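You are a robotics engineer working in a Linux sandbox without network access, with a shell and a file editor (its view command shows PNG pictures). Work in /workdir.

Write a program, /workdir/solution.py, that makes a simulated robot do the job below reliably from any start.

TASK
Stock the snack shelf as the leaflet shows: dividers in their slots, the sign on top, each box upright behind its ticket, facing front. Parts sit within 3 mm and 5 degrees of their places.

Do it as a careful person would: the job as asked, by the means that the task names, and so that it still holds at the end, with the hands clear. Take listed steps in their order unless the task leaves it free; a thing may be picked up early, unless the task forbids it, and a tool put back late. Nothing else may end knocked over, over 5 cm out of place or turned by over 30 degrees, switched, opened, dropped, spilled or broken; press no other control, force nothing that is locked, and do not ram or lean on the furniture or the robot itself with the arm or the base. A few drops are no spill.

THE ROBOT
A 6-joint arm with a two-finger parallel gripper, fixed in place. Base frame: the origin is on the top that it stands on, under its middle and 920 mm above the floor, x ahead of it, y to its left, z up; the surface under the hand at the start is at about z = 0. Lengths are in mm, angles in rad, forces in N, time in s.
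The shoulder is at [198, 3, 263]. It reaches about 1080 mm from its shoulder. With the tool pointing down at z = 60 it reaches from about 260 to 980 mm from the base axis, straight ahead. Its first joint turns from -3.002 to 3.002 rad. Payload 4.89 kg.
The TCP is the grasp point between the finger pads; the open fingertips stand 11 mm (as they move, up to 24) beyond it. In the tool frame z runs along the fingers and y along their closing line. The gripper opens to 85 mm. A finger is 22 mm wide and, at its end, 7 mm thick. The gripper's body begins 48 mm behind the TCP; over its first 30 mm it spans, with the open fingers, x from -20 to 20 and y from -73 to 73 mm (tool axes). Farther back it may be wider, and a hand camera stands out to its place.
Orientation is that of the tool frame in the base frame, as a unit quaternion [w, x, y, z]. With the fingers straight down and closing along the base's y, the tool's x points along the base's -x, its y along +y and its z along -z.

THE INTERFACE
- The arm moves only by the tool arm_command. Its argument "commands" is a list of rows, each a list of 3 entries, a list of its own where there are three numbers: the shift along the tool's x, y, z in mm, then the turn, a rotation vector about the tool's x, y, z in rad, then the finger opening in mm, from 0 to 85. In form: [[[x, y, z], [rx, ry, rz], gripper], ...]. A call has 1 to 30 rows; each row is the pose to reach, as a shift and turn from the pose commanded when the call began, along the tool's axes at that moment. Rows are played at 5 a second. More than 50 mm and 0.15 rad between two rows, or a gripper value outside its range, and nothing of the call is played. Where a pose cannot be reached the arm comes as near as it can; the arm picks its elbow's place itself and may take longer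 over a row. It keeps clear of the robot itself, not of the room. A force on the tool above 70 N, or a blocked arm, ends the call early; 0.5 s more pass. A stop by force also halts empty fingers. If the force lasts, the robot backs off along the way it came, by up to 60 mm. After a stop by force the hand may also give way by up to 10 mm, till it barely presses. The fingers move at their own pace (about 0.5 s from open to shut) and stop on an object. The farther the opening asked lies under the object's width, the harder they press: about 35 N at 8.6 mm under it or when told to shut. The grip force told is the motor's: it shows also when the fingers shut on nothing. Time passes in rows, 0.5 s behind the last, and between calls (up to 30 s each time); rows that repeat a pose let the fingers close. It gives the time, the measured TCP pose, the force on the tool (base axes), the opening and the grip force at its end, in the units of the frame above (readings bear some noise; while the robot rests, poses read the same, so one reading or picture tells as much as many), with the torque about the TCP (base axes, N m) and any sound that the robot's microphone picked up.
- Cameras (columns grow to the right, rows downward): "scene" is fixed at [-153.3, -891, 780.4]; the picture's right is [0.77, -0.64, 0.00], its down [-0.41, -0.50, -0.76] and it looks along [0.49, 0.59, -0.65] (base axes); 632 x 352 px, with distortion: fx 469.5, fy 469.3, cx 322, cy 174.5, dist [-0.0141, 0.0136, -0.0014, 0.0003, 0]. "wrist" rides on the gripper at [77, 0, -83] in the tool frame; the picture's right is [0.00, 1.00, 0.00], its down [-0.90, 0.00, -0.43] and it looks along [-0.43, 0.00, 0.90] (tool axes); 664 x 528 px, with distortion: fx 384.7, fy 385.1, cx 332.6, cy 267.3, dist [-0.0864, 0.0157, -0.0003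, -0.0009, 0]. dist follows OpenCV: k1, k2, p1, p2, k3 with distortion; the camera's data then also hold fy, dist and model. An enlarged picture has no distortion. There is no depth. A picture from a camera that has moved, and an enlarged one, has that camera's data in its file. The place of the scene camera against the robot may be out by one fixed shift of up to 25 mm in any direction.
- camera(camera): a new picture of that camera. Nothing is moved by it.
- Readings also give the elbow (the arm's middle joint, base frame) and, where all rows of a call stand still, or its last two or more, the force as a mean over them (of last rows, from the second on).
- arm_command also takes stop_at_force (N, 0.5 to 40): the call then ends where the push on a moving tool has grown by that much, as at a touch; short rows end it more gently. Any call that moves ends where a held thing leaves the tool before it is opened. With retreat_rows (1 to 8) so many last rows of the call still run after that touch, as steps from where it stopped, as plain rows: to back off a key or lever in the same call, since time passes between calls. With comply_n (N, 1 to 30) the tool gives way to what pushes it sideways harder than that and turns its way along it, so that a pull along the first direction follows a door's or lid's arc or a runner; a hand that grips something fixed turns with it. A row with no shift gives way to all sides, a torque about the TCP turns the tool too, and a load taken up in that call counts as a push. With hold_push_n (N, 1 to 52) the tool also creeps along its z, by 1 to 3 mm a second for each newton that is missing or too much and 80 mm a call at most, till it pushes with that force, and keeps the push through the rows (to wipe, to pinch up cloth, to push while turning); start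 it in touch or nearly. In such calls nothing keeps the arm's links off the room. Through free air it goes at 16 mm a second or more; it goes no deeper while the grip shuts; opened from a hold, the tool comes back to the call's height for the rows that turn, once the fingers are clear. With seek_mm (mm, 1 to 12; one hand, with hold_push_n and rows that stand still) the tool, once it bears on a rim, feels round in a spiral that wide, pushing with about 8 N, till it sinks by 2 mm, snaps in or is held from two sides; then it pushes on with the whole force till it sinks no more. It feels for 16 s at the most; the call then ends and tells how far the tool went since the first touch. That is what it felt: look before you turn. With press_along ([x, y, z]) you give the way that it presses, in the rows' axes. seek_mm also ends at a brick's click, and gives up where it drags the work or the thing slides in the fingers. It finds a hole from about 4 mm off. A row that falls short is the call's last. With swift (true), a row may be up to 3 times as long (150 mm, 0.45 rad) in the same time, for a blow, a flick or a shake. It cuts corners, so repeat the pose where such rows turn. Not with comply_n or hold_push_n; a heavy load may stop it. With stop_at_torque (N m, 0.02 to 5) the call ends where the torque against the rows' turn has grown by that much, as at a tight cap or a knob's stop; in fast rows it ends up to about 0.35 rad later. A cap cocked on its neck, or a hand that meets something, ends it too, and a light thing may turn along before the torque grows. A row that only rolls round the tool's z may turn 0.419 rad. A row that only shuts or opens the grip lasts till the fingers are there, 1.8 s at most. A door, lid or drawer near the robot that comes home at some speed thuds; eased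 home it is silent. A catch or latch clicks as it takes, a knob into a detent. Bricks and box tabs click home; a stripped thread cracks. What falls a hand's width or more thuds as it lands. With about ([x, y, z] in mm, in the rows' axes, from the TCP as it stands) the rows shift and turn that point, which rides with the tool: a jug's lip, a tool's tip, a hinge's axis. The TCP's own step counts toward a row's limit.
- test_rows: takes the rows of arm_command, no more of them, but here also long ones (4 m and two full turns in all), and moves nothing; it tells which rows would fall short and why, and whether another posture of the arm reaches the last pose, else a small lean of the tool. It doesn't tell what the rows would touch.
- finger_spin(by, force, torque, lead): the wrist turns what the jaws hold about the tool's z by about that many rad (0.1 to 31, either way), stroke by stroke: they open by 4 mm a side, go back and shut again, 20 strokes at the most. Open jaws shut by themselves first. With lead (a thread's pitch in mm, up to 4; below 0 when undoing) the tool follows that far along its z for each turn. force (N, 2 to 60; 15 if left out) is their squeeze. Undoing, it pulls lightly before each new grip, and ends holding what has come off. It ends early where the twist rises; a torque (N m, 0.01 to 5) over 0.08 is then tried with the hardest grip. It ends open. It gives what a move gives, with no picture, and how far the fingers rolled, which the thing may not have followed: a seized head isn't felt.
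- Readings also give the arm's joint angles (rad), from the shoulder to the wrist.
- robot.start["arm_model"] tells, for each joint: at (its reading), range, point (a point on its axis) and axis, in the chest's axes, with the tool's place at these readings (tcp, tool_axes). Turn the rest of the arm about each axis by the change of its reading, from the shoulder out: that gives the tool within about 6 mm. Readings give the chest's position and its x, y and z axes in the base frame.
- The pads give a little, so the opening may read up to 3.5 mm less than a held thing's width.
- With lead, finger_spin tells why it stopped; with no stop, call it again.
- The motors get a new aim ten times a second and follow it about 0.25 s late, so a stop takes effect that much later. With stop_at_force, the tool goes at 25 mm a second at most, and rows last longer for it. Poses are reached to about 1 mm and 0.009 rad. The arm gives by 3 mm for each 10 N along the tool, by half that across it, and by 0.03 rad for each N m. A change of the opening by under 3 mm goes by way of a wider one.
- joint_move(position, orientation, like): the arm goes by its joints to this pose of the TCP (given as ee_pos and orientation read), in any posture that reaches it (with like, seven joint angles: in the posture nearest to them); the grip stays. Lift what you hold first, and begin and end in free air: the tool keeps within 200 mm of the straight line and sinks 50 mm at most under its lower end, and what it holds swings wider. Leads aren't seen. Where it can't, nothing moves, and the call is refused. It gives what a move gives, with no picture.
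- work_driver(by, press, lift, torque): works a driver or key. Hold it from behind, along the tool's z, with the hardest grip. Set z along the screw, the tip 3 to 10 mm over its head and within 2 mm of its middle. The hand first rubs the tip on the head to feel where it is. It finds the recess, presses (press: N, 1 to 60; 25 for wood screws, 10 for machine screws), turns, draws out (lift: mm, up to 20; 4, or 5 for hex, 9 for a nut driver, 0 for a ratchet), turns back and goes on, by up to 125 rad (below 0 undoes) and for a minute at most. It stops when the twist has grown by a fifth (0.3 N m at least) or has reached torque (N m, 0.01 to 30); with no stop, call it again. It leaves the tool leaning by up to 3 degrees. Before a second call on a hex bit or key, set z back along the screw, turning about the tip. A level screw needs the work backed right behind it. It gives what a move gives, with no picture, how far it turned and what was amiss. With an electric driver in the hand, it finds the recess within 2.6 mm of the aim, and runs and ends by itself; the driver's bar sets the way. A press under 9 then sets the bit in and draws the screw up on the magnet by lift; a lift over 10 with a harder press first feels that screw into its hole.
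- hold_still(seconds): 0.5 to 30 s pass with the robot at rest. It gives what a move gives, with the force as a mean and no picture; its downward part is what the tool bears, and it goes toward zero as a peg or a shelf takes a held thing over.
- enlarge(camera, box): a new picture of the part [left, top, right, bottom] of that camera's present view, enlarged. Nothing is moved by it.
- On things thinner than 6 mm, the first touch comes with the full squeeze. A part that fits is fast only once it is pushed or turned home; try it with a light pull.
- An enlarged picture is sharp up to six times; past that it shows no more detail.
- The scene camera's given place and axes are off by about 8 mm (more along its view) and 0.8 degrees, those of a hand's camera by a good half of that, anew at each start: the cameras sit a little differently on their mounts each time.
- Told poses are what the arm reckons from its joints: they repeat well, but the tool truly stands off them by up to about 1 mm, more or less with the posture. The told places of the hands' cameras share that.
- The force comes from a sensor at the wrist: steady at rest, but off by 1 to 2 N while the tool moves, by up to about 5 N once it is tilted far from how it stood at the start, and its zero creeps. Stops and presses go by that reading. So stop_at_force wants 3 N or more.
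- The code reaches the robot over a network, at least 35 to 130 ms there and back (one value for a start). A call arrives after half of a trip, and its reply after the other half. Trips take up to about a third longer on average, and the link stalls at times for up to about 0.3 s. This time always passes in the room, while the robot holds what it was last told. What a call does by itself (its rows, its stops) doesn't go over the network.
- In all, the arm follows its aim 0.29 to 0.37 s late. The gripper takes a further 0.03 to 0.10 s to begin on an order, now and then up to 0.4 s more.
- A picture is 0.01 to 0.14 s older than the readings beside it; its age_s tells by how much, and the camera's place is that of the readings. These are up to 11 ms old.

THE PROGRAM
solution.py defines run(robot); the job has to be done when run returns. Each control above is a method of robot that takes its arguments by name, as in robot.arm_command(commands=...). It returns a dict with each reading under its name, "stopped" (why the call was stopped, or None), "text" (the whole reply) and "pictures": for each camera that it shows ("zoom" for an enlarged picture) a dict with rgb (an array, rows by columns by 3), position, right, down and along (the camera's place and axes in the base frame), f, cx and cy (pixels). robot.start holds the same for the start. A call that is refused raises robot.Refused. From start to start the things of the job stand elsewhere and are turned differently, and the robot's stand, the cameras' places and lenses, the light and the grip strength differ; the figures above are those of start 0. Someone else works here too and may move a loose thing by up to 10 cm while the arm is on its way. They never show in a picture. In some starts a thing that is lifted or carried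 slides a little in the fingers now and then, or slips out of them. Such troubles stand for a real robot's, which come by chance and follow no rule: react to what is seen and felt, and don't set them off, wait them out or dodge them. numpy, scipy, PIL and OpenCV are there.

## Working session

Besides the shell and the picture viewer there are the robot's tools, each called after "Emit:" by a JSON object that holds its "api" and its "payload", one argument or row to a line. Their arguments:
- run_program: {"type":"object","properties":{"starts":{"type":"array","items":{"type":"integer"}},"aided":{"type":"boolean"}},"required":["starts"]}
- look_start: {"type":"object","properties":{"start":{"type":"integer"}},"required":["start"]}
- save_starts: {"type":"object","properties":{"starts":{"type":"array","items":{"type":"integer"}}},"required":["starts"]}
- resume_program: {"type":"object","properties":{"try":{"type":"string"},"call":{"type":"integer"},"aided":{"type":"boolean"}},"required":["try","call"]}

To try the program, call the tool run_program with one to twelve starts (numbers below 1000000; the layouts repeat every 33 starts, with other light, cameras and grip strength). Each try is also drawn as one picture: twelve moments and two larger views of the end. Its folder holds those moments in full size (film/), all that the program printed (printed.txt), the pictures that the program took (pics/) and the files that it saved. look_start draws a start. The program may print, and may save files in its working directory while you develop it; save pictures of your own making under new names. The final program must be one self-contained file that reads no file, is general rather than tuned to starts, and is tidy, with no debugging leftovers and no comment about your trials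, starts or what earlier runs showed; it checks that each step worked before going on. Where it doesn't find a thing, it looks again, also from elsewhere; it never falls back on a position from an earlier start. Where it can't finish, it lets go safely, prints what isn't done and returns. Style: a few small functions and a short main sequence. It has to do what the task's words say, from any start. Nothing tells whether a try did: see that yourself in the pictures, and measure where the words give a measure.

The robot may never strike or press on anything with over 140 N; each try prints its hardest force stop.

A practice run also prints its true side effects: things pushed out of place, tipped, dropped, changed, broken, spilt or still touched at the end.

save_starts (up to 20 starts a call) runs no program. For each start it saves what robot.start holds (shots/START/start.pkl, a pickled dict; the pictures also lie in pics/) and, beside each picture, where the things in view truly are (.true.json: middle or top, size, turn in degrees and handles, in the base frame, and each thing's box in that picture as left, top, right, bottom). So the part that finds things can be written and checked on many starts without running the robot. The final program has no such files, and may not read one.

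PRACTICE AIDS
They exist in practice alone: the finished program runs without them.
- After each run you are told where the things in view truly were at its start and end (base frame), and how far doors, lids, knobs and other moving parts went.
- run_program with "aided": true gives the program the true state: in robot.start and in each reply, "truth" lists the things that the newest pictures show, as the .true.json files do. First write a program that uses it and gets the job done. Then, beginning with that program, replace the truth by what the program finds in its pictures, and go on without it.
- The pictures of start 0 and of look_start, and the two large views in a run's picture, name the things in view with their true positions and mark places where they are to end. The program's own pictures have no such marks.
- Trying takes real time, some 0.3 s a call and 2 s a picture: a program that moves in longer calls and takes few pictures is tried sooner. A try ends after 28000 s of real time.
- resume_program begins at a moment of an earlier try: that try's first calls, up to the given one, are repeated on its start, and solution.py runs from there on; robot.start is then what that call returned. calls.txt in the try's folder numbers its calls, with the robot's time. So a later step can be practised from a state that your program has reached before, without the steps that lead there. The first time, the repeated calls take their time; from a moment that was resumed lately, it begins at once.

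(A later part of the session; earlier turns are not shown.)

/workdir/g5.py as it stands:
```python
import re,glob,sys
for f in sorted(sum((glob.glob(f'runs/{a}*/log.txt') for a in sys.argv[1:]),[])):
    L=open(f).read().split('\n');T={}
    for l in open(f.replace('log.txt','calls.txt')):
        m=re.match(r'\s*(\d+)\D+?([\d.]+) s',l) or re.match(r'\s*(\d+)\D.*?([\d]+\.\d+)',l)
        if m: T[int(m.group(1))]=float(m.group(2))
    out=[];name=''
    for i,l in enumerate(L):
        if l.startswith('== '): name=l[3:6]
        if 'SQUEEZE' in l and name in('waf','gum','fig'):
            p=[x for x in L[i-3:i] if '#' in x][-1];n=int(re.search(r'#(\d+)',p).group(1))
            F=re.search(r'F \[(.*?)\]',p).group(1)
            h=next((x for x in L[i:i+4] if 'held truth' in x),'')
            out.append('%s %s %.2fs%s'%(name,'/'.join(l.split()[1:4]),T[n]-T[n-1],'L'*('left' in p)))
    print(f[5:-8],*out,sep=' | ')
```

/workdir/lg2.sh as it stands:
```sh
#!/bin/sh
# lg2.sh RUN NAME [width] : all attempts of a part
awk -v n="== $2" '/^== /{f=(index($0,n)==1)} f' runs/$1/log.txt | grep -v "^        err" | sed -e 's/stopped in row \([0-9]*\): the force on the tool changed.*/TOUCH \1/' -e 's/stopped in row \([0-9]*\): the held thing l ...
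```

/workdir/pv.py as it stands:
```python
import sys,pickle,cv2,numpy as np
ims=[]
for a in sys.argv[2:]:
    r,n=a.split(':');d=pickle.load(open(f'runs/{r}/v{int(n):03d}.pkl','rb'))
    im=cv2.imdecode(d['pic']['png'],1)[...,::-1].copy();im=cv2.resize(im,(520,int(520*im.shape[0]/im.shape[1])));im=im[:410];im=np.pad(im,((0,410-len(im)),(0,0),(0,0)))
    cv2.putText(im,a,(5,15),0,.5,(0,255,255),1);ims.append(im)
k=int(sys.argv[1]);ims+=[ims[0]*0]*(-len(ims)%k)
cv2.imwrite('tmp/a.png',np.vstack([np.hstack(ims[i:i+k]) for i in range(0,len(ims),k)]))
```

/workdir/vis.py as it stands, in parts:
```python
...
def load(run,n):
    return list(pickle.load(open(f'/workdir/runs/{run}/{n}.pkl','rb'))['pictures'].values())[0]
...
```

View /workdir/tmp/a.png

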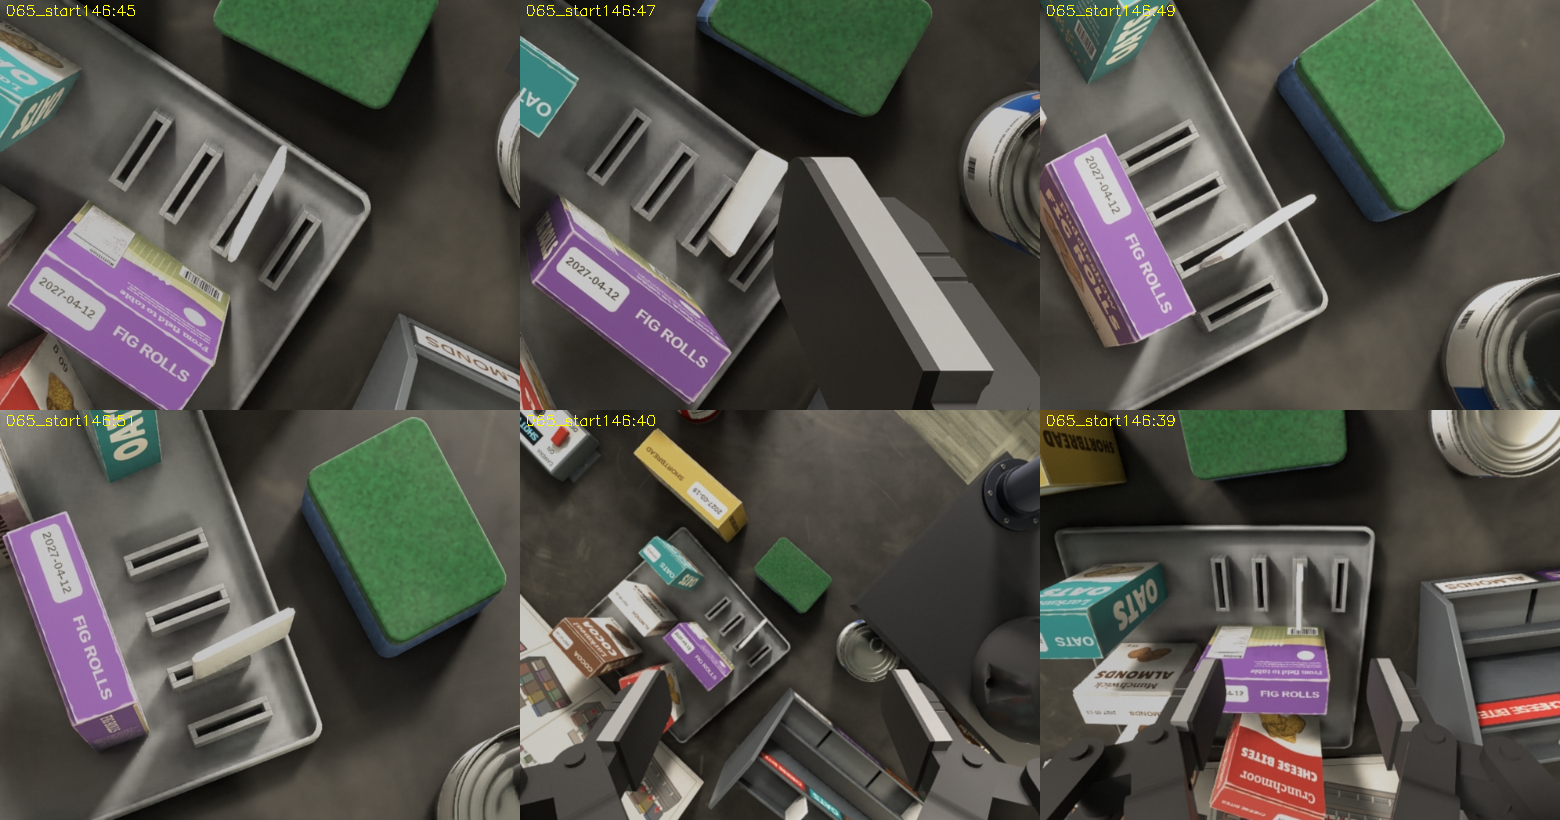

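```bash
cd /workdir; for f in runs/05[0-9]*/log.txt runs/06[0-5]*/log.txt; do awk -v f=$(dirname $f | cut -c6-) '/^== /{name=$2" "$3" "$4; buf=""} /plan flip/{pl=$3" span "$7" tilt "$11} /held truth/{ht=$0} /SEEK/{ if(!(name in s)){s[name]=1; print f, name, pl, "|", ht; print "    ", prev}; print "    ",$0} /TUG/{print "    ",$0} /lower miss/{ if(name in s) print "    ",$0} /arm_c/{prev=$0}' $f; done | sed -e 's/stopped in row \([0-9]*\): the force on the tool changed.*/TOUCH \1/' -e 's/  */ /g' -e 's/the tool went since the first touch//' | cut -c1-170 | tail -150; grep -c "lower miss" runs/06[0-5]*/log.txt | awk -F: '{s+=$2} END{print s}'
```

```text
061_start103 sign (446.3 410.4 False span 4 tilt 0 | held truth - belief [ 0.1 -1.1 0.2] -93.0 1
 #230 arm_c n=25 t=358 [410.2, 21.8, 250.2] F [0.0, -0.3, 0.6] w 4.0 29.5 TOUCH 7
 SEEK : [1.5, -0.1, -25.6]
 TUG True
 lower miss [ 0.5 1.4 16.8 0.1 0.4 0.2] True
061_start20 sign (497.6 325.4 False span 4 tilt 0 | held truth - belief [-0. -0.7 0.3] 92.0 1
 #234 arm_c n=25 t=403 [417.8, -28.5, 234.9] F [0.2, -1.0, 1.1] w 3.9 37.0 TOUCH 12
 SEEK : [2.1, -0.4, -25.2]
 lower miss [ 0.3 2.3 -0.6 -0.6 -0.2 -0. ] True
061_start48 front divider 4 False span 4 tilt 10 | held truth - belief [-0.1 -0. 0.4] 88.0 0
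 #216 arm_c n=21 t=390 [294.0, -148.0, 59.4] F [-1.2, 0.9, -0.8] w 3.9 35.3 TOUCH 15
 SEEK : [-1.8, -0.8, 0.1]
 lower miss [-2.1 -0.7 -0.4 0.2 -0.2 -0.1] True
061_start58 front divider 2 True span 4 tilt 0 | held truth - belief [0.3 0. 0.4] -90.0 0
 #166 arm_c n=21 t=275 [267.5, -117.9, 69.5] F [0.0, -0.3, 1.3] w 3.9 19.2 TOUCH 11
 SEEK : [-0.4, 1.6, -13.9]
 lower miss [ 0.2 1.4 -0.5 -0.5 -0.1 0.3] True
063_start132 back divider 3 False span 34 tilt 0 | held truth - belief [-0.4 0.3 0.1] -94.0 0
 #99 arm_c n=22 t=165 [311.0, -118.3, 123.7] F [0.3, 0.1, 1.4] w 34.4 34.0 TOUCH 16
 SEEK : [1.4, 0.3, 0.1]
 TUG True
 lower miss [-1.2 0.5 5.4 0.7 -0.3 -0.1] True
063_start133 sign (135.2 565.8 False span 4 tilt 0 | held truth - belief [-1.3 -0.8 -0.1] -49.0 0
 #230 arm_c n=25 t=361 [330.9, 231.2, 216.8] F [1.3, -0.1, 1.3] w 3.8 17.3 TOUCH 20
 SEEK : [-3.2, 0.3, 0.4]
 TUG True
 lower miss [-2.7 -2.4 8.8 1.1 -0.8 0.1] True
063_start137 back divider 2 False span 4 tilt 0 | held truth - belief [-0.5 -0.5 0.6] -90.0 0
 #76 arm_c n=22 t=130 [390.1, 17.9, 126.6] F [-0.2, 0.2, 0.1] w 4.0 31.7 TOUCH 13
 SEEK : [-1.1, -1.4, 0.1]
 lower miss [-0.9 -2. -1.1 0.9 -0.3 -0.2] True
063_start137 back divider 3 False span 4 tilt 0 | held truth - belief [-0.5 -0.5 0.6] -90.0 0
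 #98 arm_c n=21 t=167 [390.2, -63.3, 121.3] F [-0.1, 0.2, 1.5] w 4.0 32.1 TOUCH 12
 SEEK : [0.9, -1.6, 0.0]
 TUG True
 lower miss [ 0.9 -1.8 12.7 0.9 0.5 0.1] True
063_start137 front divider 4 True span 4 tilt 0 | held truth - belief [0.4 0.1 0.2] 91.0 0
 #213 arm_c n=22 t=364 [316.4, -131.7, 65.3] F [-1.0, 0.4, 1.2] w 4.0 31.8 TOUCH 13
 SEEK : [0.3, -1.8, -13.9]
 lower miss [ 0.6 -1.9 -1.3 0.2 -0.1 -0.1] True
063_start140 front divider 3 True span 4 tilt 0 | held truth - belief [ 0.5 -0.4 -10.3] -96.0 0
 #184 arm_c n=22 t=279 [314.8, 17.8, 63.3] F [0.7, 0.3, 1.3] w 3.8 34.9 TOUCH 14
 SEEK : [1.0, 1.3, 0.0]
 TUG True
 lower miss [ 0.3 1.7 11.7 -1.2 0.2 -0.2] True
063_start143 back divider 1 False span 4 tilt 0 | held truth - belief [ 0.3 0.5 -16. ] -83.0 0
 #55 arm_c n=22 t=92 [346.5, 131.3, 129.1] F [-0.3, 0.2, 0.8] w 3.9 38.6 TOUCH 11
 SEEK : [-2.0, -0.8, 0.1]
 TUG True
 lower miss [-1.8 -0.4 17.8 0.1 -0.9 0.5] True
063_start143 front divider 4 True span 4 tilt 0 | held truth - belief [ 0.1 -0.5 -9.3] 97.0 1
 #212 arm_c n=22 t=338 [301.0, -100.4, 61.9] F [-0.8, 0.0, 0.8] w 3.9 39.2 TOUCH 14
 SEEK : [0.6, -1.1, 0.0]
 TUG True
 lower miss [ 0.5 -1. 9.7 0.1 -0.2 0.3] True
063_start153 back divider 4 True span 4 tilt 0 | held truth - belief [-1.4 -0.4 0.2] -96.0 0
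 #122 arm_c n=21 t=209 [332.6, -278.6, 138.5] F [0.6, 0.1, 0.1] w 4.0 33.0 TOUCH 7
 SEEK : [0.8, -0.8, -25.7]
 lower miss [ 0.8 -0.5 0.1 0. -0.3 -0.3] True
063_start154 front divider 1 True span 4 tilt 0 | held truth - belief [-0.5 -0.7 -4.5] -45.0 1
 #144 arm_c n=22 t=226 [152.6, 231.0, 57.8] F [0.8, 0.4, 1.1] w 4.0 21.0 TOUCH 16
 SEEK : [1.3, 0.1, 0.1]
 TUG True
 lower miss [ 1.6 -0.7 6.7 0.7 0.6 0.2] True
063_start158 sign (146.6 545.9 False span 4 tilt 0 | held truth - belief [-0.3 -1. 1. ] -51.0 1
 #286 arm_c n=25 t=464 [342.2, 225.0, 237.4] F [0.4, 0.0, -0.3] w 4.2 37.8 TOUCH 11
 SEEK : [-0.4, 0.8, -26.3]
 lower miss [-0.8 0.5 0.8 0.2 0.2 0.1] True
064_start133 sign (134.9 565.9 False span 4 tilt 0 | held truth - belief [-0.7 -0.2 -3.2] -49.0 0
 #246 arm_c n=25 t=362 [329.9, 230.8, 235.1] F [1.2, 0.2, -0.6] w 3.8 17.2 TOUCH 12
 SEEK : [-0.7, 1.4, 0.2]
 lower miss [-1.7 1. 0.2 -0.3 -0.5 -0.1] True
064_start144 back divider 1 True span 4 tilt 20 | 
 #62 arm_c n=21 t=104 [357.9, 132.9, 137.8] F [0.3, -0.8, 1.6] w 4.0 33.2 TOUCH 8
 SEEK : [-0.7, 3.1, -1.2]
 TUG True
 lower miss [-0.6 2.8 22.7 0.1 -0.1 -0.4] True
064_start144 back divider 3 True span 4 tilt 0 | held truth - belief [ -0.8 -0.3 -14.5] -90.0 0
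 #110 arm_c n=22 t=183 [360.7, -21.7, 127.1] F [0.5, -0.8, 0.4] w 4.0 33.6 TOUCH 12
 SEEK : [0.3, -3.1, -0.4]
 TUG False
 SEEK : [1.5, -1.5, -0.4]
 TUG True
 lower miss [ 2.5 -2.6 13.4 1. 3.3 -0.1] True
064_start144 sign (453.3 380.2 True span 4 tilt 10 | held truth - belief [-0.1 -0.2 0.9] 90.0 0
 #261 arm_c n=25 t=428 [409.6, 26.8, 237.5] F [0.0, -0.4, -0.2] w 4.0 32.8 TOUCH 13
 SEEK : [-0.7, 0.4, -25.1]
 lower miss [-0.1 0. -0.1 -0.1 -1. 0. ] True
064_start146 front divider 2 True span 4 tilt 0 | held truth - belief [-0.6 -0.1 -4.3] -85.0 0
 #170 arm_c n=21 t=255 [286.7, 73.9, 60.0] F [-0.2, -0.4, 1.2] w 3.9 37.2 TOUCH 15
 SEEK : [1.2, -0.1, -0.1]
 lower miss [ 1.9 0.4 3.9 0.4 0.6 -0.5] True
064_start146 sign (475.0 372.6 False span 4 tilt 0 | held truth - belief [-0.3 0.3 1.1] 95.0 0
 #249 arm_c n=25 t=388 [414.5, 32.5, 226.9] F [0.0, -0.1, 1.6] w 3.9 37.1 TOUCH 15
 SEEK : [2.3, 0.0, -0.4]
 TUG True
 lower miss [ 0.6 2.3 18.8 -0.5 0. -0. ] True
064_start160 back divider 2 False span 4 tilt 0 | held truth - belief [ -0.1 -0.3 -20.1] -89.0 0
 #82 arm_c n=22 t=136 [360.4, 55.6, 132.6] F [1.1, -0.2, 0.9] w 4.0 34.1 TOUCH 10
 SEEK : [1.6, 1.5, -0.1]
 TUG True
 lower miss [ 1.9 1.9 20.3 0. 0.8 -0. ] True
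065_start146 front divider 1 True span 4 tilt 0 | held truth - belief [0.5 1.1 0.7] -85.0 0
 #149 arm_c n=21 t=231 [279.1, 160.0, 69.8] F [-0.1, 0.1, 1.3] w 3.9 36.5 TOUCH 12
 SEEK : [1.2, -0.7, 0.0]
 TUG True
 lower miss [ 1. -0.1 14.2 0.1 0.6 -0.2] True
065_start146 front divider 4 False span 4 tilt 10 | held truth - belief [ 0.8 -0.2 0.4] 95.0 0
 #295 arm_c n=21 t=398 [303.3, -96.9, 79.5] F [-0.4, 0.4, 0.4] w 3.9 37.3 TOUCH 6
 SEEK : [-1.2, 0.1, -26.2]
 lower miss [-1. 0.1 -0.8 0.2 0.3 -0.1] True
065_start162 sign (489.8 407.1 False span 4 tilt 0 | held truth - belief [-0. 0.2 1. ] -89.0 0
 #460 arm_c n=25 t=539 [456.0, 33.5, 235.2] F [-0.4, 0.3, 0.8] w 4.0 33.5 TOUCH 13
 SEEK : [2.4, 0.7, -25.4]
 lower miss [ 0.1 2.8 -0.5 -1.2 -0.4 -0.1] True
065_start166 back divider 4 False span 4 tilt 0 | held truth - belief [0.5 0. 0.6] -49.0 0
 #121 arm_c n=22 t=180 [367.0, 114.3, 129.8] F [0.4, -0.4, 1.2] w 3.8 27.1 TOUCH 12
 SEEK : [0.8, -1.5, -13.9]
 lower miss [ 0.5 -1. 2.5 -0.1 0.4 0.1] True
065_start166 front divider 2 True span 4 tilt 10 | held truth - belief [-0.3 0.1 -2.9] -49.0 0
 #174 arm_c n=21 t=257 [200.2, 187.4, 79.6] F [0.1, 0.4, 0.9] w 3.8 26.7 TOUCH 7
 SEEK : [2.9, -3.7, -0.9]
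 TUG True
 lower miss [-0.6 -4.4 24.9 0.3 0.8 -0.4] True
065_start166 front divider 4 False span 4 tilt 10 | held truth - belief [ 0.3 0.6 -0.2] 130.0 0
 #239 arm_c n=21 t=370 [314.5, 61.3, 79.3] F [0.4, -0.1, 0.4] w 3.8 27.6 TOUCH 7
 SEEK : [-0.1, -3.5, -7.6]
 TUG False
 SEEK : [-3.9, -5.2, -9.2]
 TUG True
 lower miss [-7.3 -3.3 9.6 2.2 -5.8 4.4] True
065_start166 sign (134.6 565.2 False span 4 tilt 0 | held truth - belief [ 0.3 0.6 -0.2] 130.0 0
 #269 arm_c n=25 t=441 [329.4, 232.1, 214.6] F [-0.4, 0.0, 1.4] w 3.8 27.1 TOUCH 20
 SEEK : [-2.5, -0.9, 0.3]
 TUG True
 lower miss [-1.1 -2. 6.8 1.1 -1.1 -0.4] True
065_start190 front divider 1 True span 4 tilt 0 | held truth - belief [ 0.8 -0.5 -13. ] -89.0 0
 #149 arm_c n=22 t=234 [265.3, -30.2, 69.4] F [0.2, -0.8, 2.1] w 4.0 27.6 TOUCH 13
 SEEK : [1.6, 1.0, 0.0]
 TUG True
 lower miss [ 1.9 0.7 13.6 -0.1 0.5 0. ] True
065_start191 front divider 1 True span 4 tilt 0 | held truth - belief [ 0.8 0.1 -0.3] -50.0 0
 #157 arm_c n=21 t=239 [159.7, 253.5, 66.4] F [0.5, -0.3, 0.9] w 4.0 18.7 TOUCH 12
 SEEK : [-0.1, 1.2, -13.9]
 lower miss [ 0.9 0.2 -0.4 0.4 0.1 0.2] True
065_start191 front divider 3 True span 4 tilt 0 | held truth - belief [ 0.2 0.2 -4.2] -50.0 0
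 #202 arm_c n=21 t=301 [260.6, 129.5, 56.7] F [0.0, -0.1, 0.1] w 4.0 18.4 TOUCH 15
 SEEK : [-0.1, 1.5, 0.2]
 TUG True
 lower miss [ 0.8 1.7 6.5 -0.9 0.2 -0.3] True
832
```

```bash
cd /workdir; ./lg2.sh 065_start166 "front divider 2" 260 | tail -22;  ./lg2.sh 064_start144 "back divider 1" 260 | tail -22; python3 - <<'E'
import pickle,glob
for n in range(14,45,3):
    d=pickle.load(open('/workdir/runs/065_start166/v%03d.pkl'%n,'rb'));s=d['state'];print(n,s['contact_force'],s['ft_torque'],d['job']['load'])
d=pickle.load(open('/workdir/runs/065_start166/v045.pkl','rb'))
for t in d['truth']:
    if 'divider' in t['name']: print(t)
E
```

```text
 #166 n=2 t=240 [434.9, -34.7, 146.1] F [-0.3, 0.5, 0.1] w 12.8 0.0 
 #167 n=21 t=245 [434.4, -36.1, 49.3] F [-0.1, 0.4, 0.4] w 12.8 0.1 
 #168 n=3 t=246 [434.4, -36.1, 49.3] F [-0.1, 0.3, 0.6] w 3.8 27.1 
 #169 n=5 t=248 [434.2, -35.9, 74.1] F [-0.3, 0.3, -0.4] w 3.8 27.3 
 #171 n=18 t=252 [199.7, 187.3, 116.8] F [0.0, 0.2, 0.1] w 3.8 26.7 
 #172 view 36
 fit track_shelf [ 0.1 0. -0.1 0. -0. 0.1] support 0.79 (276.7 185.5 0.5 | -49.4)
 #173 n=8 t=255 [200.3, 187.3, 88.1] F [-0.1, 0.6, 0.1] w 3.8 26.7 
 #174 n=21 t=257 [200.2, 187.4, 79.6] F [0.1, 0.4, 0.9] w 3.8 26.7 TOUCH 7
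 SEEK the tool went since the first touch: [2.9, -3.7, -0.9]
 #175 n=10 t=274 [203.0, 183.6, 78.7] F [2.9, 12.4, 7.4] w 3.8 27.1 
 #176 n=2 t=275 [203.1, 183.3, 78.8] F [2.9, 12.4, 4.3] w 3.8 27.3 
 #177 n=9 t=276 [202.6, 184.0, 79.0] F [1.4, 5.6, 0.9] w 3.8 27.0 TOUCH 4
 #178 n=2 t=277 [202.5, 183.8, 79.1] F [2.7, 8.4, -2.3] w 3.8 26.8 
 TUG True
 lower miss [-0.6 -4.4 24.9 0.3 0.8 -0.4] True
 #179 n=3 t=279 [202.5, 184.0, 79.2] F [-0.4, 0.3, -0.3] w 14.1 0.0 
 #180 n=6 t=281 [200.8, 181.6, 135.3] F [-0.5, 0.0, -0.2] w 14.1 0.1 
 #182 n=3 t=283 [200.9, 188.3, 146.2] F [-0.1, 0.1, 0.0] w 60.2 0.1 
 #183 view 37
 fit verify [0.3 0.2 0.6] 0.70 [0.3 0.2 0.6] 0.70
 in_place True
 #54 n=2 t=87 [287.1, -217.6, 145.6] F [-0.4, -1.1, 0.3] w 13.7 0.0 
 #55 n=20 t=92 [287.5, -217.7, 54.7] F [-0.1, -1.4, 1.0] w 13.7 0.0 
 #56 n=3 t=94 [287.5, -217.2, 54.7] F [0.1, -0.7, 0.6] w 4.0 33.2 
 #57 n=5 t=95 [287.5, -217.0, 79.8] F [0.0, 0.0, 0.0] w 4.0 32.8 
 #59 n=16 t=99 [357.6, 133.4, 177.3] F [0.4, -0.8, 0.7] w 4.0 33.2 
 #60 view 16
 fit track_shelf [ 0.1 -0.2 0.1 -0. -0. 0. ] support 0.79 (339.9 29.5 1.1 | -90.4)
 #61 n=8 t=102 [357.6, 133.2, 150.0] F [0.1, -1.2, 0.8] w 4.0 32.9 
 #62 n=21 t=104 [357.9, 132.9, 137.8] F [0.3, -0.8, 1.6] w 4.0 33.2 TOUCH 8
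 SEEK the tool went since the first touch: [-0.7, 3.1, -1.2]
 #63 n=10 t=121 [356.5, 136.4, 136.3] F [-1.2, -1.4, 9.6] w 4.0 33.3 
 #64 n=2 t=122 [356.5, 136.1, 136.4] F [-0.1, -1.7, 3.5] w 4.0 33.1 
 #65 n=9 t=124 [356.6, 136.5, 136.5] F [0.3, -1.8, 0.2] w 4.0 33.2 TOUCH 4
 #66 n=2 t=125 [356.7, 136.1, 138.6] F [0.0, -1.9, -0.3] w 4.0 33.2 
 TUG True
 lower miss [-0.6 2.8 22.7 0.1 -0.1 -0.4] True
 #67 n=3 t=126 [356.7, 136.1, 138.5] F [0.2, -1.1, 0.2] w 14.0 0.1 
 #68 n=6 t=128 [357.1, 136.2, 193.4] F [-0.2, -1.1, -0.1] w 14.0 0.0 
 #70 n=2 t=130 [357.4, 133.0, 190.6] F [0.0, -1.4, 0.2] w 60.5 0.1 
 #71 view 17
 fit verify [ 1. -0.4 0.7] 0.83 [ 1.1 -0.4 0.7] 0.83
 in_place True
14 [0.2, -0.3, 0.3] [0.04, 0.03, 0.0] None
17 [-0.2, 0.0, -0.3] [0.0, -0.03, 0.0] None
20 [-0.1, -0.2, 0.3] [0.03, -0.01, -0.01] back divider 2
23 [-0.2, 0.0, -0.2] [-0.01, -0.02, -0.01] None
26 [0.1, -0.1, 0.3] [0.0, 0.01, 0.0] None
29 [0.0, -0.2, -0.3] [0.02, 0.0, -0.01] None
32 [-0.3, 0.5, -0.1] [-0.07, -0.05, -0.02] front divider 1
35 [-0.3, 0.7, -0.1] [-0.1, -0.05, -0.03] None
38 [0.0, 0.3, 0.3] [-0.05, 0.0, -0.01] None
41 [0.1, 0.0, 0.0] [0.0, 0.02, -0.02] None
44 [0.1, 0.3, 0.6] [-0.04, 0.0, -0.01] front divider 4
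{'name': 'shelf divider', 'centre': [310.0, 53.0, 47.0], 'size': [4.0, 34.0, 52.0], 'yaw': 134.0, 'tilt': 43, 'foot_top_z': [16.0, 78.0]}
{'name': 'shelf divider', 'centre': [225.0, 278.0, 90.0], 'size': [4.0, 34.0, 52.0], 'yaw': -50.0, 'tilt': 0, 'foot_top_z': [64.0, 116.0]}
{'name': 'shelf divider', 'centre': [146.0, 254.0, 34.0], 'size': [4.0, 34.0, 52.0], 'yaw': -49.0, 'tilt': 0, 'foot_top_z': [8.0, 60.0]}
{'name': 'shelf divider', 'centre': [367.0, 112.0, 90.0], 'size': [4.0, 34.0, 52.0], 'yaw': -49.0, 'tilt': 0, 'foot_top_z': [64.0, 116.0]}
{'name': 'shelf divider', 'centre': [326.0, 160.0, 90.0], 'size': [4.0, 34.0, 52.0], 'yaw': -50.0, 'tilt': 0, 'foot_top_z': [64.0, 116.0]}
{'name': 'shelf divider', 'centre': [273.0, 221.0, 90.0], 'size': [4.0, 34.0, 52.0], 'yaw': -49.0, 'tilt': 0, 'foot_top_z': [64.0, 116.0]}
{'name': 'shelf divider', 'centre': [251.0, 132.0, 34.0], 'size': [4.0, 34.0, 52.0], 'yaw': -49.0, 'tilt': 0, 'foot_top_z': [8.0, 60.0]}
```

```bash
cd /workdir; python3 pv.py 3 065_start166:36 065_start166:37 065_start166:44 065_start166:45 065_start166:40 065_start166:41
```

```text
(no output)
```

View /workdir/tmp/a.png

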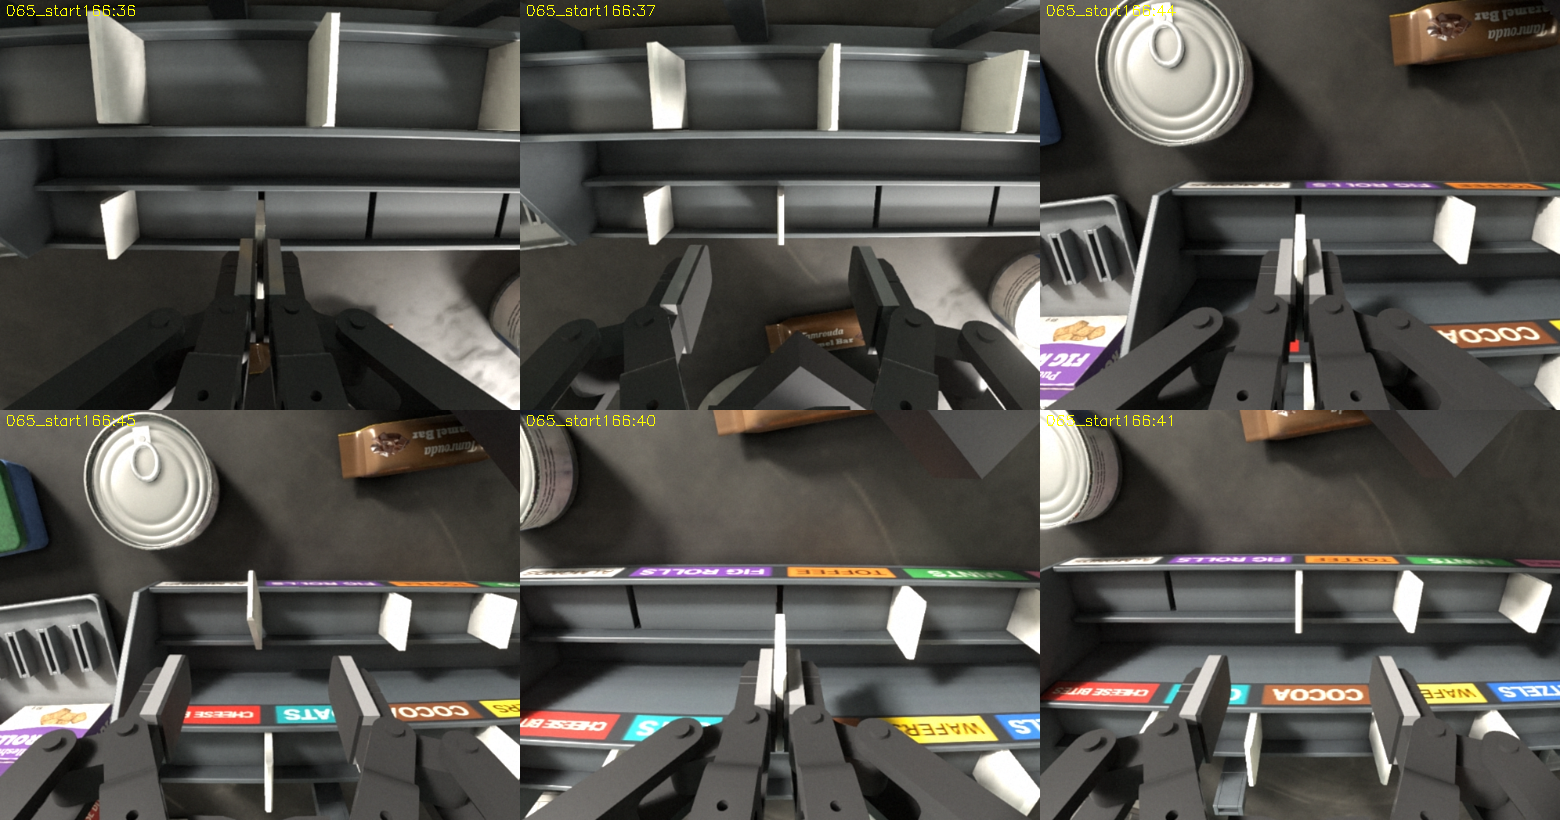

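```bash
cd /workdir; python3 - <<'E'
import glob,re,numpy as np
R=[]
for f in sorted(glob.glob('runs/06[0-5]*/log.txt')):
    name=''
    for l in open(f):
        if l.startswith('== '): name=l[3:20]
        if 'fit verify' in l and ('divider' in name or 'sign' in name):
            m=re.findall(r'\[([^\]]*)\] ([\d.]+)',l)
            if m: R.append((float(m[0][1]),f[5:18],name,m[0][0]))
            else: R.append((0,f[5:18],name,''))
R.sort();print(len(R))
for r in R[:22]: print(r)
E
for r in 070 071 072; do for f in runs/$r*/log.txt; do echo $f $(grep SQUEEZE $f | awk '{printf "%s:%s/%s ", $2,$3,$4}') | cut -c1-420; done; done; cat tmp/body.py
```

```text
374
(0.37, '065_start166/', 'front divider 4 (', ' 0.8 -3.3 10.7')
(0.57, '063_start153/', 'front divider 3 (', ' 0.1 -2.4  0.1')
(0.6, '063_start153/', 'front divider 2 (', '0.4 0.  3.4')
(0.61, '065_start146/', 'front divider 2 (', ' 0.3 -1.1  0.6')
(0.62, '064_start146/', 'front divider 3 (', '0.5 0.  0. ')
(0.62, '065_start186/', 'back divider 1 (2', '-0.1  0.   0.4')
(0.63, '063_start153/', 'front divider 1 (', '-0.5  0.1  2.1')
(0.63, '064_start146/', 'front divider 4 (', ' 1.1 -0.1  0.4')
(0.63, '065_start191/', 'front divider 1 (', ' 0.7 -0.1  0.5')
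(0.64, '061_start58/l', 'front divider 2 (', ' 0.2 -0.2  1.3')
(0.64, '063_start139/', 'front divider 3 (', '-0.2  1.1 -2.3')
(0.64, '065_start146/', 'front divider 1 (', ' 0.3 -0.2 -0.7')
(0.65, '063_start153/', 'back divider 4 (2', ' 0.3 -0.5 -0.2')
(0.65, '064_start146/', 'front divider 1 (', '0.4 0.1 0.3')
(0.67, '063_start153/', 'back divider 2 (2', '-0.6 -0.1  1.9')
(0.67, '064_start146/', 'back divider 2 (2', '-0.4 -1.6  0.3')
(0.67, '064_start158/', 'front divider 3 (', '-0.1 -0.4  0.8')
(0.67, '064_start160/', 'front divider 3 (', ' 0.1 -1.2 -0.2')
(0.67, '064_start160/', 'front divider 4 (', '-0.3  0.1  0.6')
(0.67, '065_start191/', 'front divider 2 (', ' 1.1 -0.4  0.6')
(0.68, '061_start103/', 'front divider 2 (', ' 0.1 -0.3 -0.5')
(0.68, '061_start58/l', 'back divider 2 (2', '-0.1  0.1  0.1')
runs/070_start133/log.txt
runs/070_start170/log.txt
runs/071_start133/log.txt
runs/071_start170/log.txt
runs/072_start133/log.txt
runs/072_start170/log.txt
runs/072_start48/log.txt
runs/072_start58/log.txt
    for a in [29.25]*4+[29.1]*4+[28.95]*4:
        f=g(a,3);f=g(a,2)
        out.append("|")
        g(54);g(44)
    _say("P",*out)
    g(44);arm.follow(line(arm.tool,up,False))
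```

```bash
cd /workdir; grep -h "^P" runs/07[012]*/log.txt | cut -c1-900; cat tmp/head7.py; python3 g5.py 063 064 065 | tail -45 | cut -c1-200
```

```text
P 28.8>29.4/1.3(0.9) ['stopped', 'text', 'taken', 'truth', 'pictures']
P 28.8>29.4/1.4(1.5) ['stopped', 'text', 'taken', 'truth', 'pictures']
P 28.8>29.4/2.0(0.9) ['stopped', 'text', 'taken', 'truth', 'pictures']
P 28.8>29.4/1.8(0.9) ['stopped', 'text', 'taken', 'truth', 'pictures']
P 28.8>29.4/2.1(0.9) ['stopped', 'text', 'every row is in reach', 'truth', 'pictures']
P 28.8>29.4/2.0(0.9) ['stopped', 'text', 'every row is in reach', 'truth', 'pictures']
P 28.8>29.4/2.2(0.9) ['stopped', 'text', 'every row is in reach', 'truth', 'pictures']
P 28.8>29.4/2.2(1.5) ['stopped', 'text', 'every row is in reach', 'truth', 'pictures']
P 28.8>29.4/2.6(0.9) ['stopped', 'text', 'every row is in reach', 'truth', 'pictures']
P 28.8>29.4/2.5(0.9) ['stopped', 'text', 'every row is in reach', 'truth', 'pictures']
P 28.8>29.6/1.8(1.6) ['stopped', 'text', 'taken', 'truth', 'pictures']
P 28.8>29.6/2.1(1.6) ['stopped', 'text', 'taken', 'truth', 'pictures']
P 28.8>29.6/2.1(0.9) ['stopped', 'text', 'taken', 'truth', 'pictures']
P 28.8>29.6/1.8(1.6) ['stopped', 'text', 'taken', 'truth', 'pictures']
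P 28.8>29.6/2.0(1.6) ['stopped', 'text', 'every row is in reach', 'truth', 'pictures']
P 28.8>29.6/2.4(1.6) ['stopped', 'text', 'every row is in reach', 'truth', 'pictures']
P 28.8>29.6/1.3(1.6) ['stopped', 'text', 'every row is in reach', 'truth', 'pictures']
P 28.8>29.6/1.7(0.9) ['stopped', 'text', 'every row is in reach', 'truth', 'pictures']
P 28.8>29.6/1.3(1.6) ['stopped', 'text', 'every row is in reach', 'truth', 'pictures']
P 28.8>29.6/2.0(1.0) ['stopped', 'text', 'every row is in reach', 'truth', 'pictures']
P 28.8>29.4/4.6(0.9) 28.8>29.4/1.9(1.1) | 28.8>29.4/2.4(0.9) 28.8>29.4/1.8(1.1) | 28.8>29.4/1.4(0.9) 28.8>29.4/2.3(1.1) | 28.8>29.4/1.5(0.9) 28.8>29.4/1.6(1.1) | 28.8>29.4/1.9(1.5) 28.8>29.4/2.2(1.1) | 28.8>29.4/2.3(0.9) 28.8>29.4/1.8(1.1) | 28.8>29.4/2.0(0.9) 28.8>29.4/2.2(1.1) | 28.8>29.4/1.8(0.9) 28.8>29.4/2.2(1.1) | 28.8>29.4/1.9(1.6) 28.8>29.4/2.0(1.1) | 28.8>29.4/2.5(1.5) 28.8>29.4/1.3(1.1) | 28.8>29.4/2.3(0.9) 28.8>29.4/2.2(1.1) | 28.8>29.4/2.3(0.9) 28.8>29.4/2.3(1.1) | 28.8>29.4/2.3(0.9) 28.8>29.4/2.1(1.1) | 28.8>29.4/2.2(1.5) 28.8>29.4/2.2(1.1) | 28.8>29.4/2.3(0.9) 28.8>29.4/2.3(1.1) | 28.8>29.4/2.4(1.5) 28.8>29.4/2.0(1.1) | 28.8>29.4/2.0(1.1) 28.8>29.4/2.2(1.1) | 28.8>29.4/1.9(1.1) 28.8>29.4/2.2(1.1) | 28.8>29.4/2.0(1.1) 28.8>29.4/2.2(1.1) | 28.8>29.4/1.5(1.1) 28.8>29.4/2.2(1.1) | 28.8>29.4/2.0(1.1) 28.8>29.4/2.1(1.1) | 28.8>29.4/2.3(1.5) | 28.8>29.4/1.8(1.9) | 28.8>29.4/1.5(1.
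P 28.8>29.6/4.8(1.0) 28.8>30.1/1.3(1.1) | 28.8>29.6/1.6(1.6) 28.8>29.6/2.5(1.1) | 28.8>29.6/1.8(0.9) 28.8>29.6/2.1(1.2) | 28.8>29.6/2.0(0.9) 28.8>29.6/1.8(1.2) | 28.8>29.6/2.0(0.9) 28.8>29.6/2.1(1.2) | 28.8>29.6/2.3(0.9) 28.8>29.6/2.0(1.2) | 28.8>29.6/2.1(0.9) 28.8>29.6/1.6(1.2) | 28.8>29.6/2.2(0.9) 28.8>29.6/2.6(1.2) | 28.8>29.6/1.9(1.6) 28.8>29.6/1.6(1.1) | 28.8>29.6/2.1(1.6) 28.8>29.6/2.3(1.1) | 28.8>29.6/1.9(1.6) 28.8>29.6/1.9(1.2) | 28.8>29.6/1.6(1.6) 28.8>29.6/2.1(1.2) | 28.8>29.6/2.0(1.6) 28.8>29.6/1.9(1.2) | 28.8>29.6/2.4(1.6) 28.8>29.6/2.1(1.2) | 28.8>29.6/1.7(1.6) 28.8>29.6/1.9(1.1) | 28.8>29.6/2.4(1.6) 28.8>29.6/1.9(1.2) | 28.8>29.6/2.1(1.2) 28.8>29.6/2.1(1.1) | 28.8>29.6/2.0(1.2) 28.8>29.6/1.9(1.1) | 28.8>29.6/2.4(1.2) 28.8>29.6/2.1(1.1) | 28.8>29.6/2.5(1.1) 28.8>29.6/1.9(1.1) | 28.8>29.6/1.6(1.2) 28.8>29.6/2.1(1.1) | 28.8>29.6/2.5(1.5) | 28.8>29.6/1.7(1.6) | 28.8>29.6/2.5(1.
P 29.2>29.4/1.6(1.5) 29.2>29.4/1.4(1.1) | 29.2>30.1/0.7(1.5) 29.2>30.1/1.0(1.1) | 29.2>29.4/1.7(1.5) 29.2>29.4/2.1(1.1) | 29.2>30.1/0.5(1.5) 29.2>30.1/0.1(1.1) | 29.1>29.4/1.6(1.5) 29.1>29.4/1.0(1.1) | 29.1>29.4/2.0(1.5) 29.1>29.4/1.6(1.1) | 29.1>30.1/0.1(1.5) 29.1>30.1/0.6(1.1) | 29.1>29.4/2.1(1.5) 29.1>29.4/1.3(1.1) | 28.9>29.4/1.5(1.5) 28.9>29.4/1.8(1.1) | 28.9>29.4/2.2(1.5) 28.9>29.4/1.9(1.1) | 28.9>29.4/1.9(1.5) 28.9>29.4/1.8(1.1) | 28.9>30.1/0.5(1.5) 28.9>30.1/0.4(1.1) |
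P 29.2>29.6/1.2(1.6) 29.2>29.6/1.5(1.1) | 29.2>30.1/0.0(1.5) 29.2>30.1/0.5(1.2) | 29.2>29.6/1.5(1.5) 29.2>29.6/1.6(1.2) | 29.2>30.1/0.7(1.6) 29.2>30.1/1.1(1.1) | 29.1>29.6/1.7(2.0) 29.1>29.6/1.4(1.1) | 29.1>30.1/0.3(1.5) 29.1>30.1/1.0(1.2) | 29.1>29.6/1.3(1.5) 29.1>29.6/1.5(1.2) | 29.1>30.1/0.2(1.6) 29.1>30.1/0.8(1.1) | 28.9>29.6/1.3(1.5) 28.9>29.6/1.1(1.2) | 28.9>29.6/1.8(1.6) 28.9>29.6/1.5(1.1) | 28.9>30.1/0.7(1.5) 28.9>30.1/0.8(1.2) | 28.9>29.6/1.6(1.5) 28.9>29.6/1.5(1.1) |
P 29.2>29.7/3.3(1.6) 29.2>29.7/2.6(1.2) | 29.2>30.0/0.6(1.6) 29.2>30.0/0.9(1.2) | 29.2>30.0/0.9(2.0) 29.2>30.0/0.7(1.1) | 29.2>29.7/2.5(1.6) 29.2>29.7/2.1(1.2) | 29.1>30.0/1.5(1.6) 29.1>30.0/0.9(1.2) | 29.1>29.7/2.7(1.6) 29.1>29.7/2.8(1.2) | 29.1>29.7/0.7(1.5) 29.1>29.7/1.6(1.2) | 29.1>29.7/2.8(1.6) 29.1>29.7/2.8(1.2) | 28.9>29.7/1.0(1.6) 28.9>29.7/1.4(1.2) | 28.9>29.7/3.0(1.6) 28.9>29.7/2.8(1.2) | 28.9>29.7/1.2(1.6) 28.9>29.7/1.4(1.2) | 28.9>29.7/3.1(1.6) 28.9>29.7/2.6(1.2) |
P 29.2>29.7/1.9(1.6) 29.2>29.7/1.4(1.1) | 29.2>29.9/0.6(1.6) 29.2>29.9/0.6(1.2) | 29.2>29.7/1.6(1.6) 29.2>29.7/1.8(1.2) | 29.2>29.9/1.0(1.8) 29.2>29.9/1.0(1.2) | 29.1>29.7/1.0(1.6) 29.1>29.7/2.0(1.1) | 29.1>29.9/0.1(1.6) 29.1>29.9/0.6(1.2) | 29.1>29.7/1.8(1.6) 29.1>29.7/2.1(1.2) | 29.1>29.9/0.8(1.6) 29.1>29.9/0.7(1.1) | 28.9>29.7/1.6(1.6) 28.9>29.7/1.8(1.2) | 28.9>29.7/1.9(1.6) 28.9>29.7/2.0(1.2) | 28.9>29.9/1.2(1.6) 28.9>29.9/0.9(1.2) | 28.9>29.7/1.7(1.6) 28.9>29.7/1.4(1.1) |

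def run(robot):
    R=_Robot(robot); job=Job(R); arm=job.arm; T=[0]; out=[]
    t={t["name"]:t for t in robot.start["truth"]}["wafer box"]; x,y,_=t["centre"]
    def g(v,n=1,goal=None,**k):
        arm.opening=v
        r=robot.arm_command(commands=arm.rows([arm.tool if goal is None else goal]*n),**k)
        dt=r["clock"]-T[0];T[0]=r["clock"];arm.read(r)
        if v<35: out.append("%.1f>%.1f/%.1f(%.1f)%s"%(v,r["width"],r["grasp_force"],dt,"L"*bool(r["stopped"])))
        return r["grasp_force"]
    wide=44
    for grasp in [pose(x,y,4+96-5,t["yaw"]+k)@DOWN for k in (0,180)]:
        up=raised(grasp,to=230)
        path=through([arm.tool,raised(arm.tool,to=290),raised(grasp,to=290),up],False)
        arm.opening=wide
        if all(reachable(p,False,0.02) for p in path+[grasp]) and arm.allows(path+[grasp]): break
    arm.play(path);arm.move(raised(grasp,30),20);arm.move(grasp,5,stop_at_force=6);T[0]=R.last["clock"]
063_start132 | waf 28.8/29.7/2.2 1.50s | gum 27.6/27.2/2.4 1.70s | fig 27.6/27.2/1.8 1.60s
063_start133 | waf 28.8/29.1/0.1 1.90sL | waf 28.4/28.5/0.2 1.50s | gum 27.6/28.2/0.7 1.50s | fig 27.6/27.5/1.6 1.70s
063_start137 | waf 28.8/29.4/2.0 1.60s | gum 27.6/27.3/2.1 1.80s | fig 27.6/27.3/2.0 1.80s
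063_start138 | waf 28.8/29.6/2.1 1.50s | gum 27.6/26.8/2.2 1.70s | fig 27.6/27.2/1.3 1.70s
063_start139 | waf 28.8/29.6/2.7 1.60s | gum 27.6/27.9/1.1 1.60s | fig 27.6/27.9/1.2 1.60s
063_start140 | waf 28.8/29.4/2.0 1.50s | gum 27.6/26.9/2.1 1.60s | fig 27.6/26.9/2.3 2.10s
063_start141 | waf 28.8/29.5/2.2 1.40s | gum 27.6/27.2/1.9 1.70s | fig 27.6/26.7/2.0 1.60s
063_start142 | waf 28.8/29.4/3.0 1.60s | gum 27.6/28.2/1.4 1.50s | fig 27.6/28.2/0.7 1.50s
063_start143 | waf 28.8/28.8/8.4 1.70s | gum 27.6/26.9/2.1 1.70s | fig 27.6/26.3/2.5 1.70s
063_start153 | waf 28.8/29.5/1.8 1.60s | gum 27.6/26.8/2.4 1.80s | fig 27.6/26.4/2.4 1.70s
063_start154 | waf 28.8/29.9/1.4 1.50s | gum 27.6/27.4/1.9 1.70s | fig 27.6/27.4/1.7 1.70s
063_start158 | waf 28.8/29.6/1.9 1.50s | gum 27.6/25.5/4.5 2.10s | fig 27.6/27.7/1.3 1.50s
064_start133 | waf 28.8/28.8/0.2 2.00sL | waf 27.8/27.5/0.0 1.50s | waf 26.8/27.2/1.0 1.50s | gum 27.6/28.5/1.3 1.80sL | gum 26.6/27.2/0.7 1.50s | fig 27.6/27.2/1.8 1.70s
064_start144 | waf 28.8/29.6/1.7 1.50s | gum 27.6/26.8/2.0 1.70s | fig 27.6/26.4/2.4 1.80s
064_start145 | waf 28.8/29.5/1.1 1.50s | gum 27.6/27.6/1.8 1.70s | fig 27.6/27.6/1.4 1.80s
064_start146 | waf 28.8/29.7/2.7 1.50s | gum 27.6/26.9/3.0 1.50s | fig 27.6/26.3/3.1 1.50s | gum 27.6/26.9/2.1 1.90s
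064_start148 | waf 28.8/29.5/2.5 1.60s | gum 27.6/26.4/2.6 1.80s | fig 27.6/26.9/1.7 1.80s
064_start149 | waf 28.8/29.5/1.7 1.60s | gum 27.6/27.2/1.9 1.70s | fig 27.6/26.8/2.6 1.80s
064_start151 | waf 28.8/29.5/1.6 1.40s | gum 27.6/27.2/1.6 1.70s | fig 27.6/26.7/2.8 1.70s
064_start156 | waf 28.8/29.7/1.5 1.60s | gum 27.6/27.3/1.8 1.80s | fig 27.6/26.5/2.5 1.70s
064_start158 | waf 28.8/29.6/1.6 1.50s | gum 27.6/26.2/2.9 1.50s | fig 27.6/27.7/1.3 1.50s
064_start159 | waf 28.8/29.5/1.2 1.50s | gum 27.6/25.7/3.2 1.50s | fig 27.6/27.6/1.6 1.60s
064_start160 | waf 28.8/29.6/1.2 1.60s | gum 27.6/25.6/3.6 1.60s | fig 27.6/27.5/1.7 1.60s
064_start161 | waf 28.8/29.6/1.7 1.50s | gum 27.6/26.4/2.0 1.70s | fig 27.6/26.4/3.4 1.70s
065_start146 | waf 28.8/29.7/2.5 1.50s | gum 27.6/26.9/2.1 1.70s | fig 27.6/27.2/2.6 1.70s
065_start162 | waf 28.8/29.5/1.8 1.50s | gum 27.6/26.6/2.0 1.80s | fig 27.6/26.3/2.5 1.60s
065_start165 | waf 28.8/29.5/1.8 1.60s | gum 27.6/26.9/1.8 1.80s | fig 27.6/27.1/2.1 1.80s
065_start166 | waf 28.8/30.1/1.3 1.50s | gum 27.6/28.5/0.7 1.70sL | gum 26.6/27.2/1.8 1.40s | fig 27.6/28.2/1.2 1.50s
065_start167 | waf 28.8/29.3/0.1 1.80sL | waf 27.8/27.9/0.1 1.60s | waf 26.8/27.2/0.4 1.60s | waf 28.8/29.3/0.5 1.50s | waf 28.8/29.3/0.3 1.60s | waf 27.8/28.3/0.2 1.60s | waf 26.8/26.8/1.3 1.60s | wa
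065_start168 | waf 28.8/30.8/0.1 1.70sL | waf 27.8/28.0/0.2 1.50s | waf 26.8/26.7/0.1 1.60s | waf 28.8/28.8/0.0 1.50s | waf 27.8/28.0/0.1 1.50s | waf 26.8/26.7/0.1 1.60s | waf 28.8/29.3/0.1 1.50s | wa
065_start169 | waf 28.8/29.6/3.2 1.50s | gum 27.6/27.4/1.9 1.70s | fig 27.6/26.6/2.0 1.70s
065_start170 | waf 28.8/28.5/0.1 2.00sL | waf 27.8/27.5/0.2 1.60s | waf 26.8/26.9/0.4 1.60s | gum 27.6/28.0/1.1 1.60s | fig 27.6/28.0/0.9 1.60s | fig 27.6/28.0/0.5 1.50s
065_start186 | waf 28.8/29.6/1.6 1.60s | gum 27.6/27.2/1.8 1.80s | fig 27.6/27.6/1.1 1.60s
065_start187 | waf 28.8/29.5/3.8 1.60s | gum 27.6/26.5/2.6 1.60s | fig 27.6/28.0/0.8 1.60s
065_start190 | waf 28.8/30.0/0.9 1.60s | gum 27.6/26.8/2.2 1.80s | fig 27.6/28.0/1.3 1.60s
065_start191 | waf 28.8/29.6/1.7 1.50s | gum 27.6/28.0/0.9 1.50s | fig 27.6/28.0/1.2 1.50s
```

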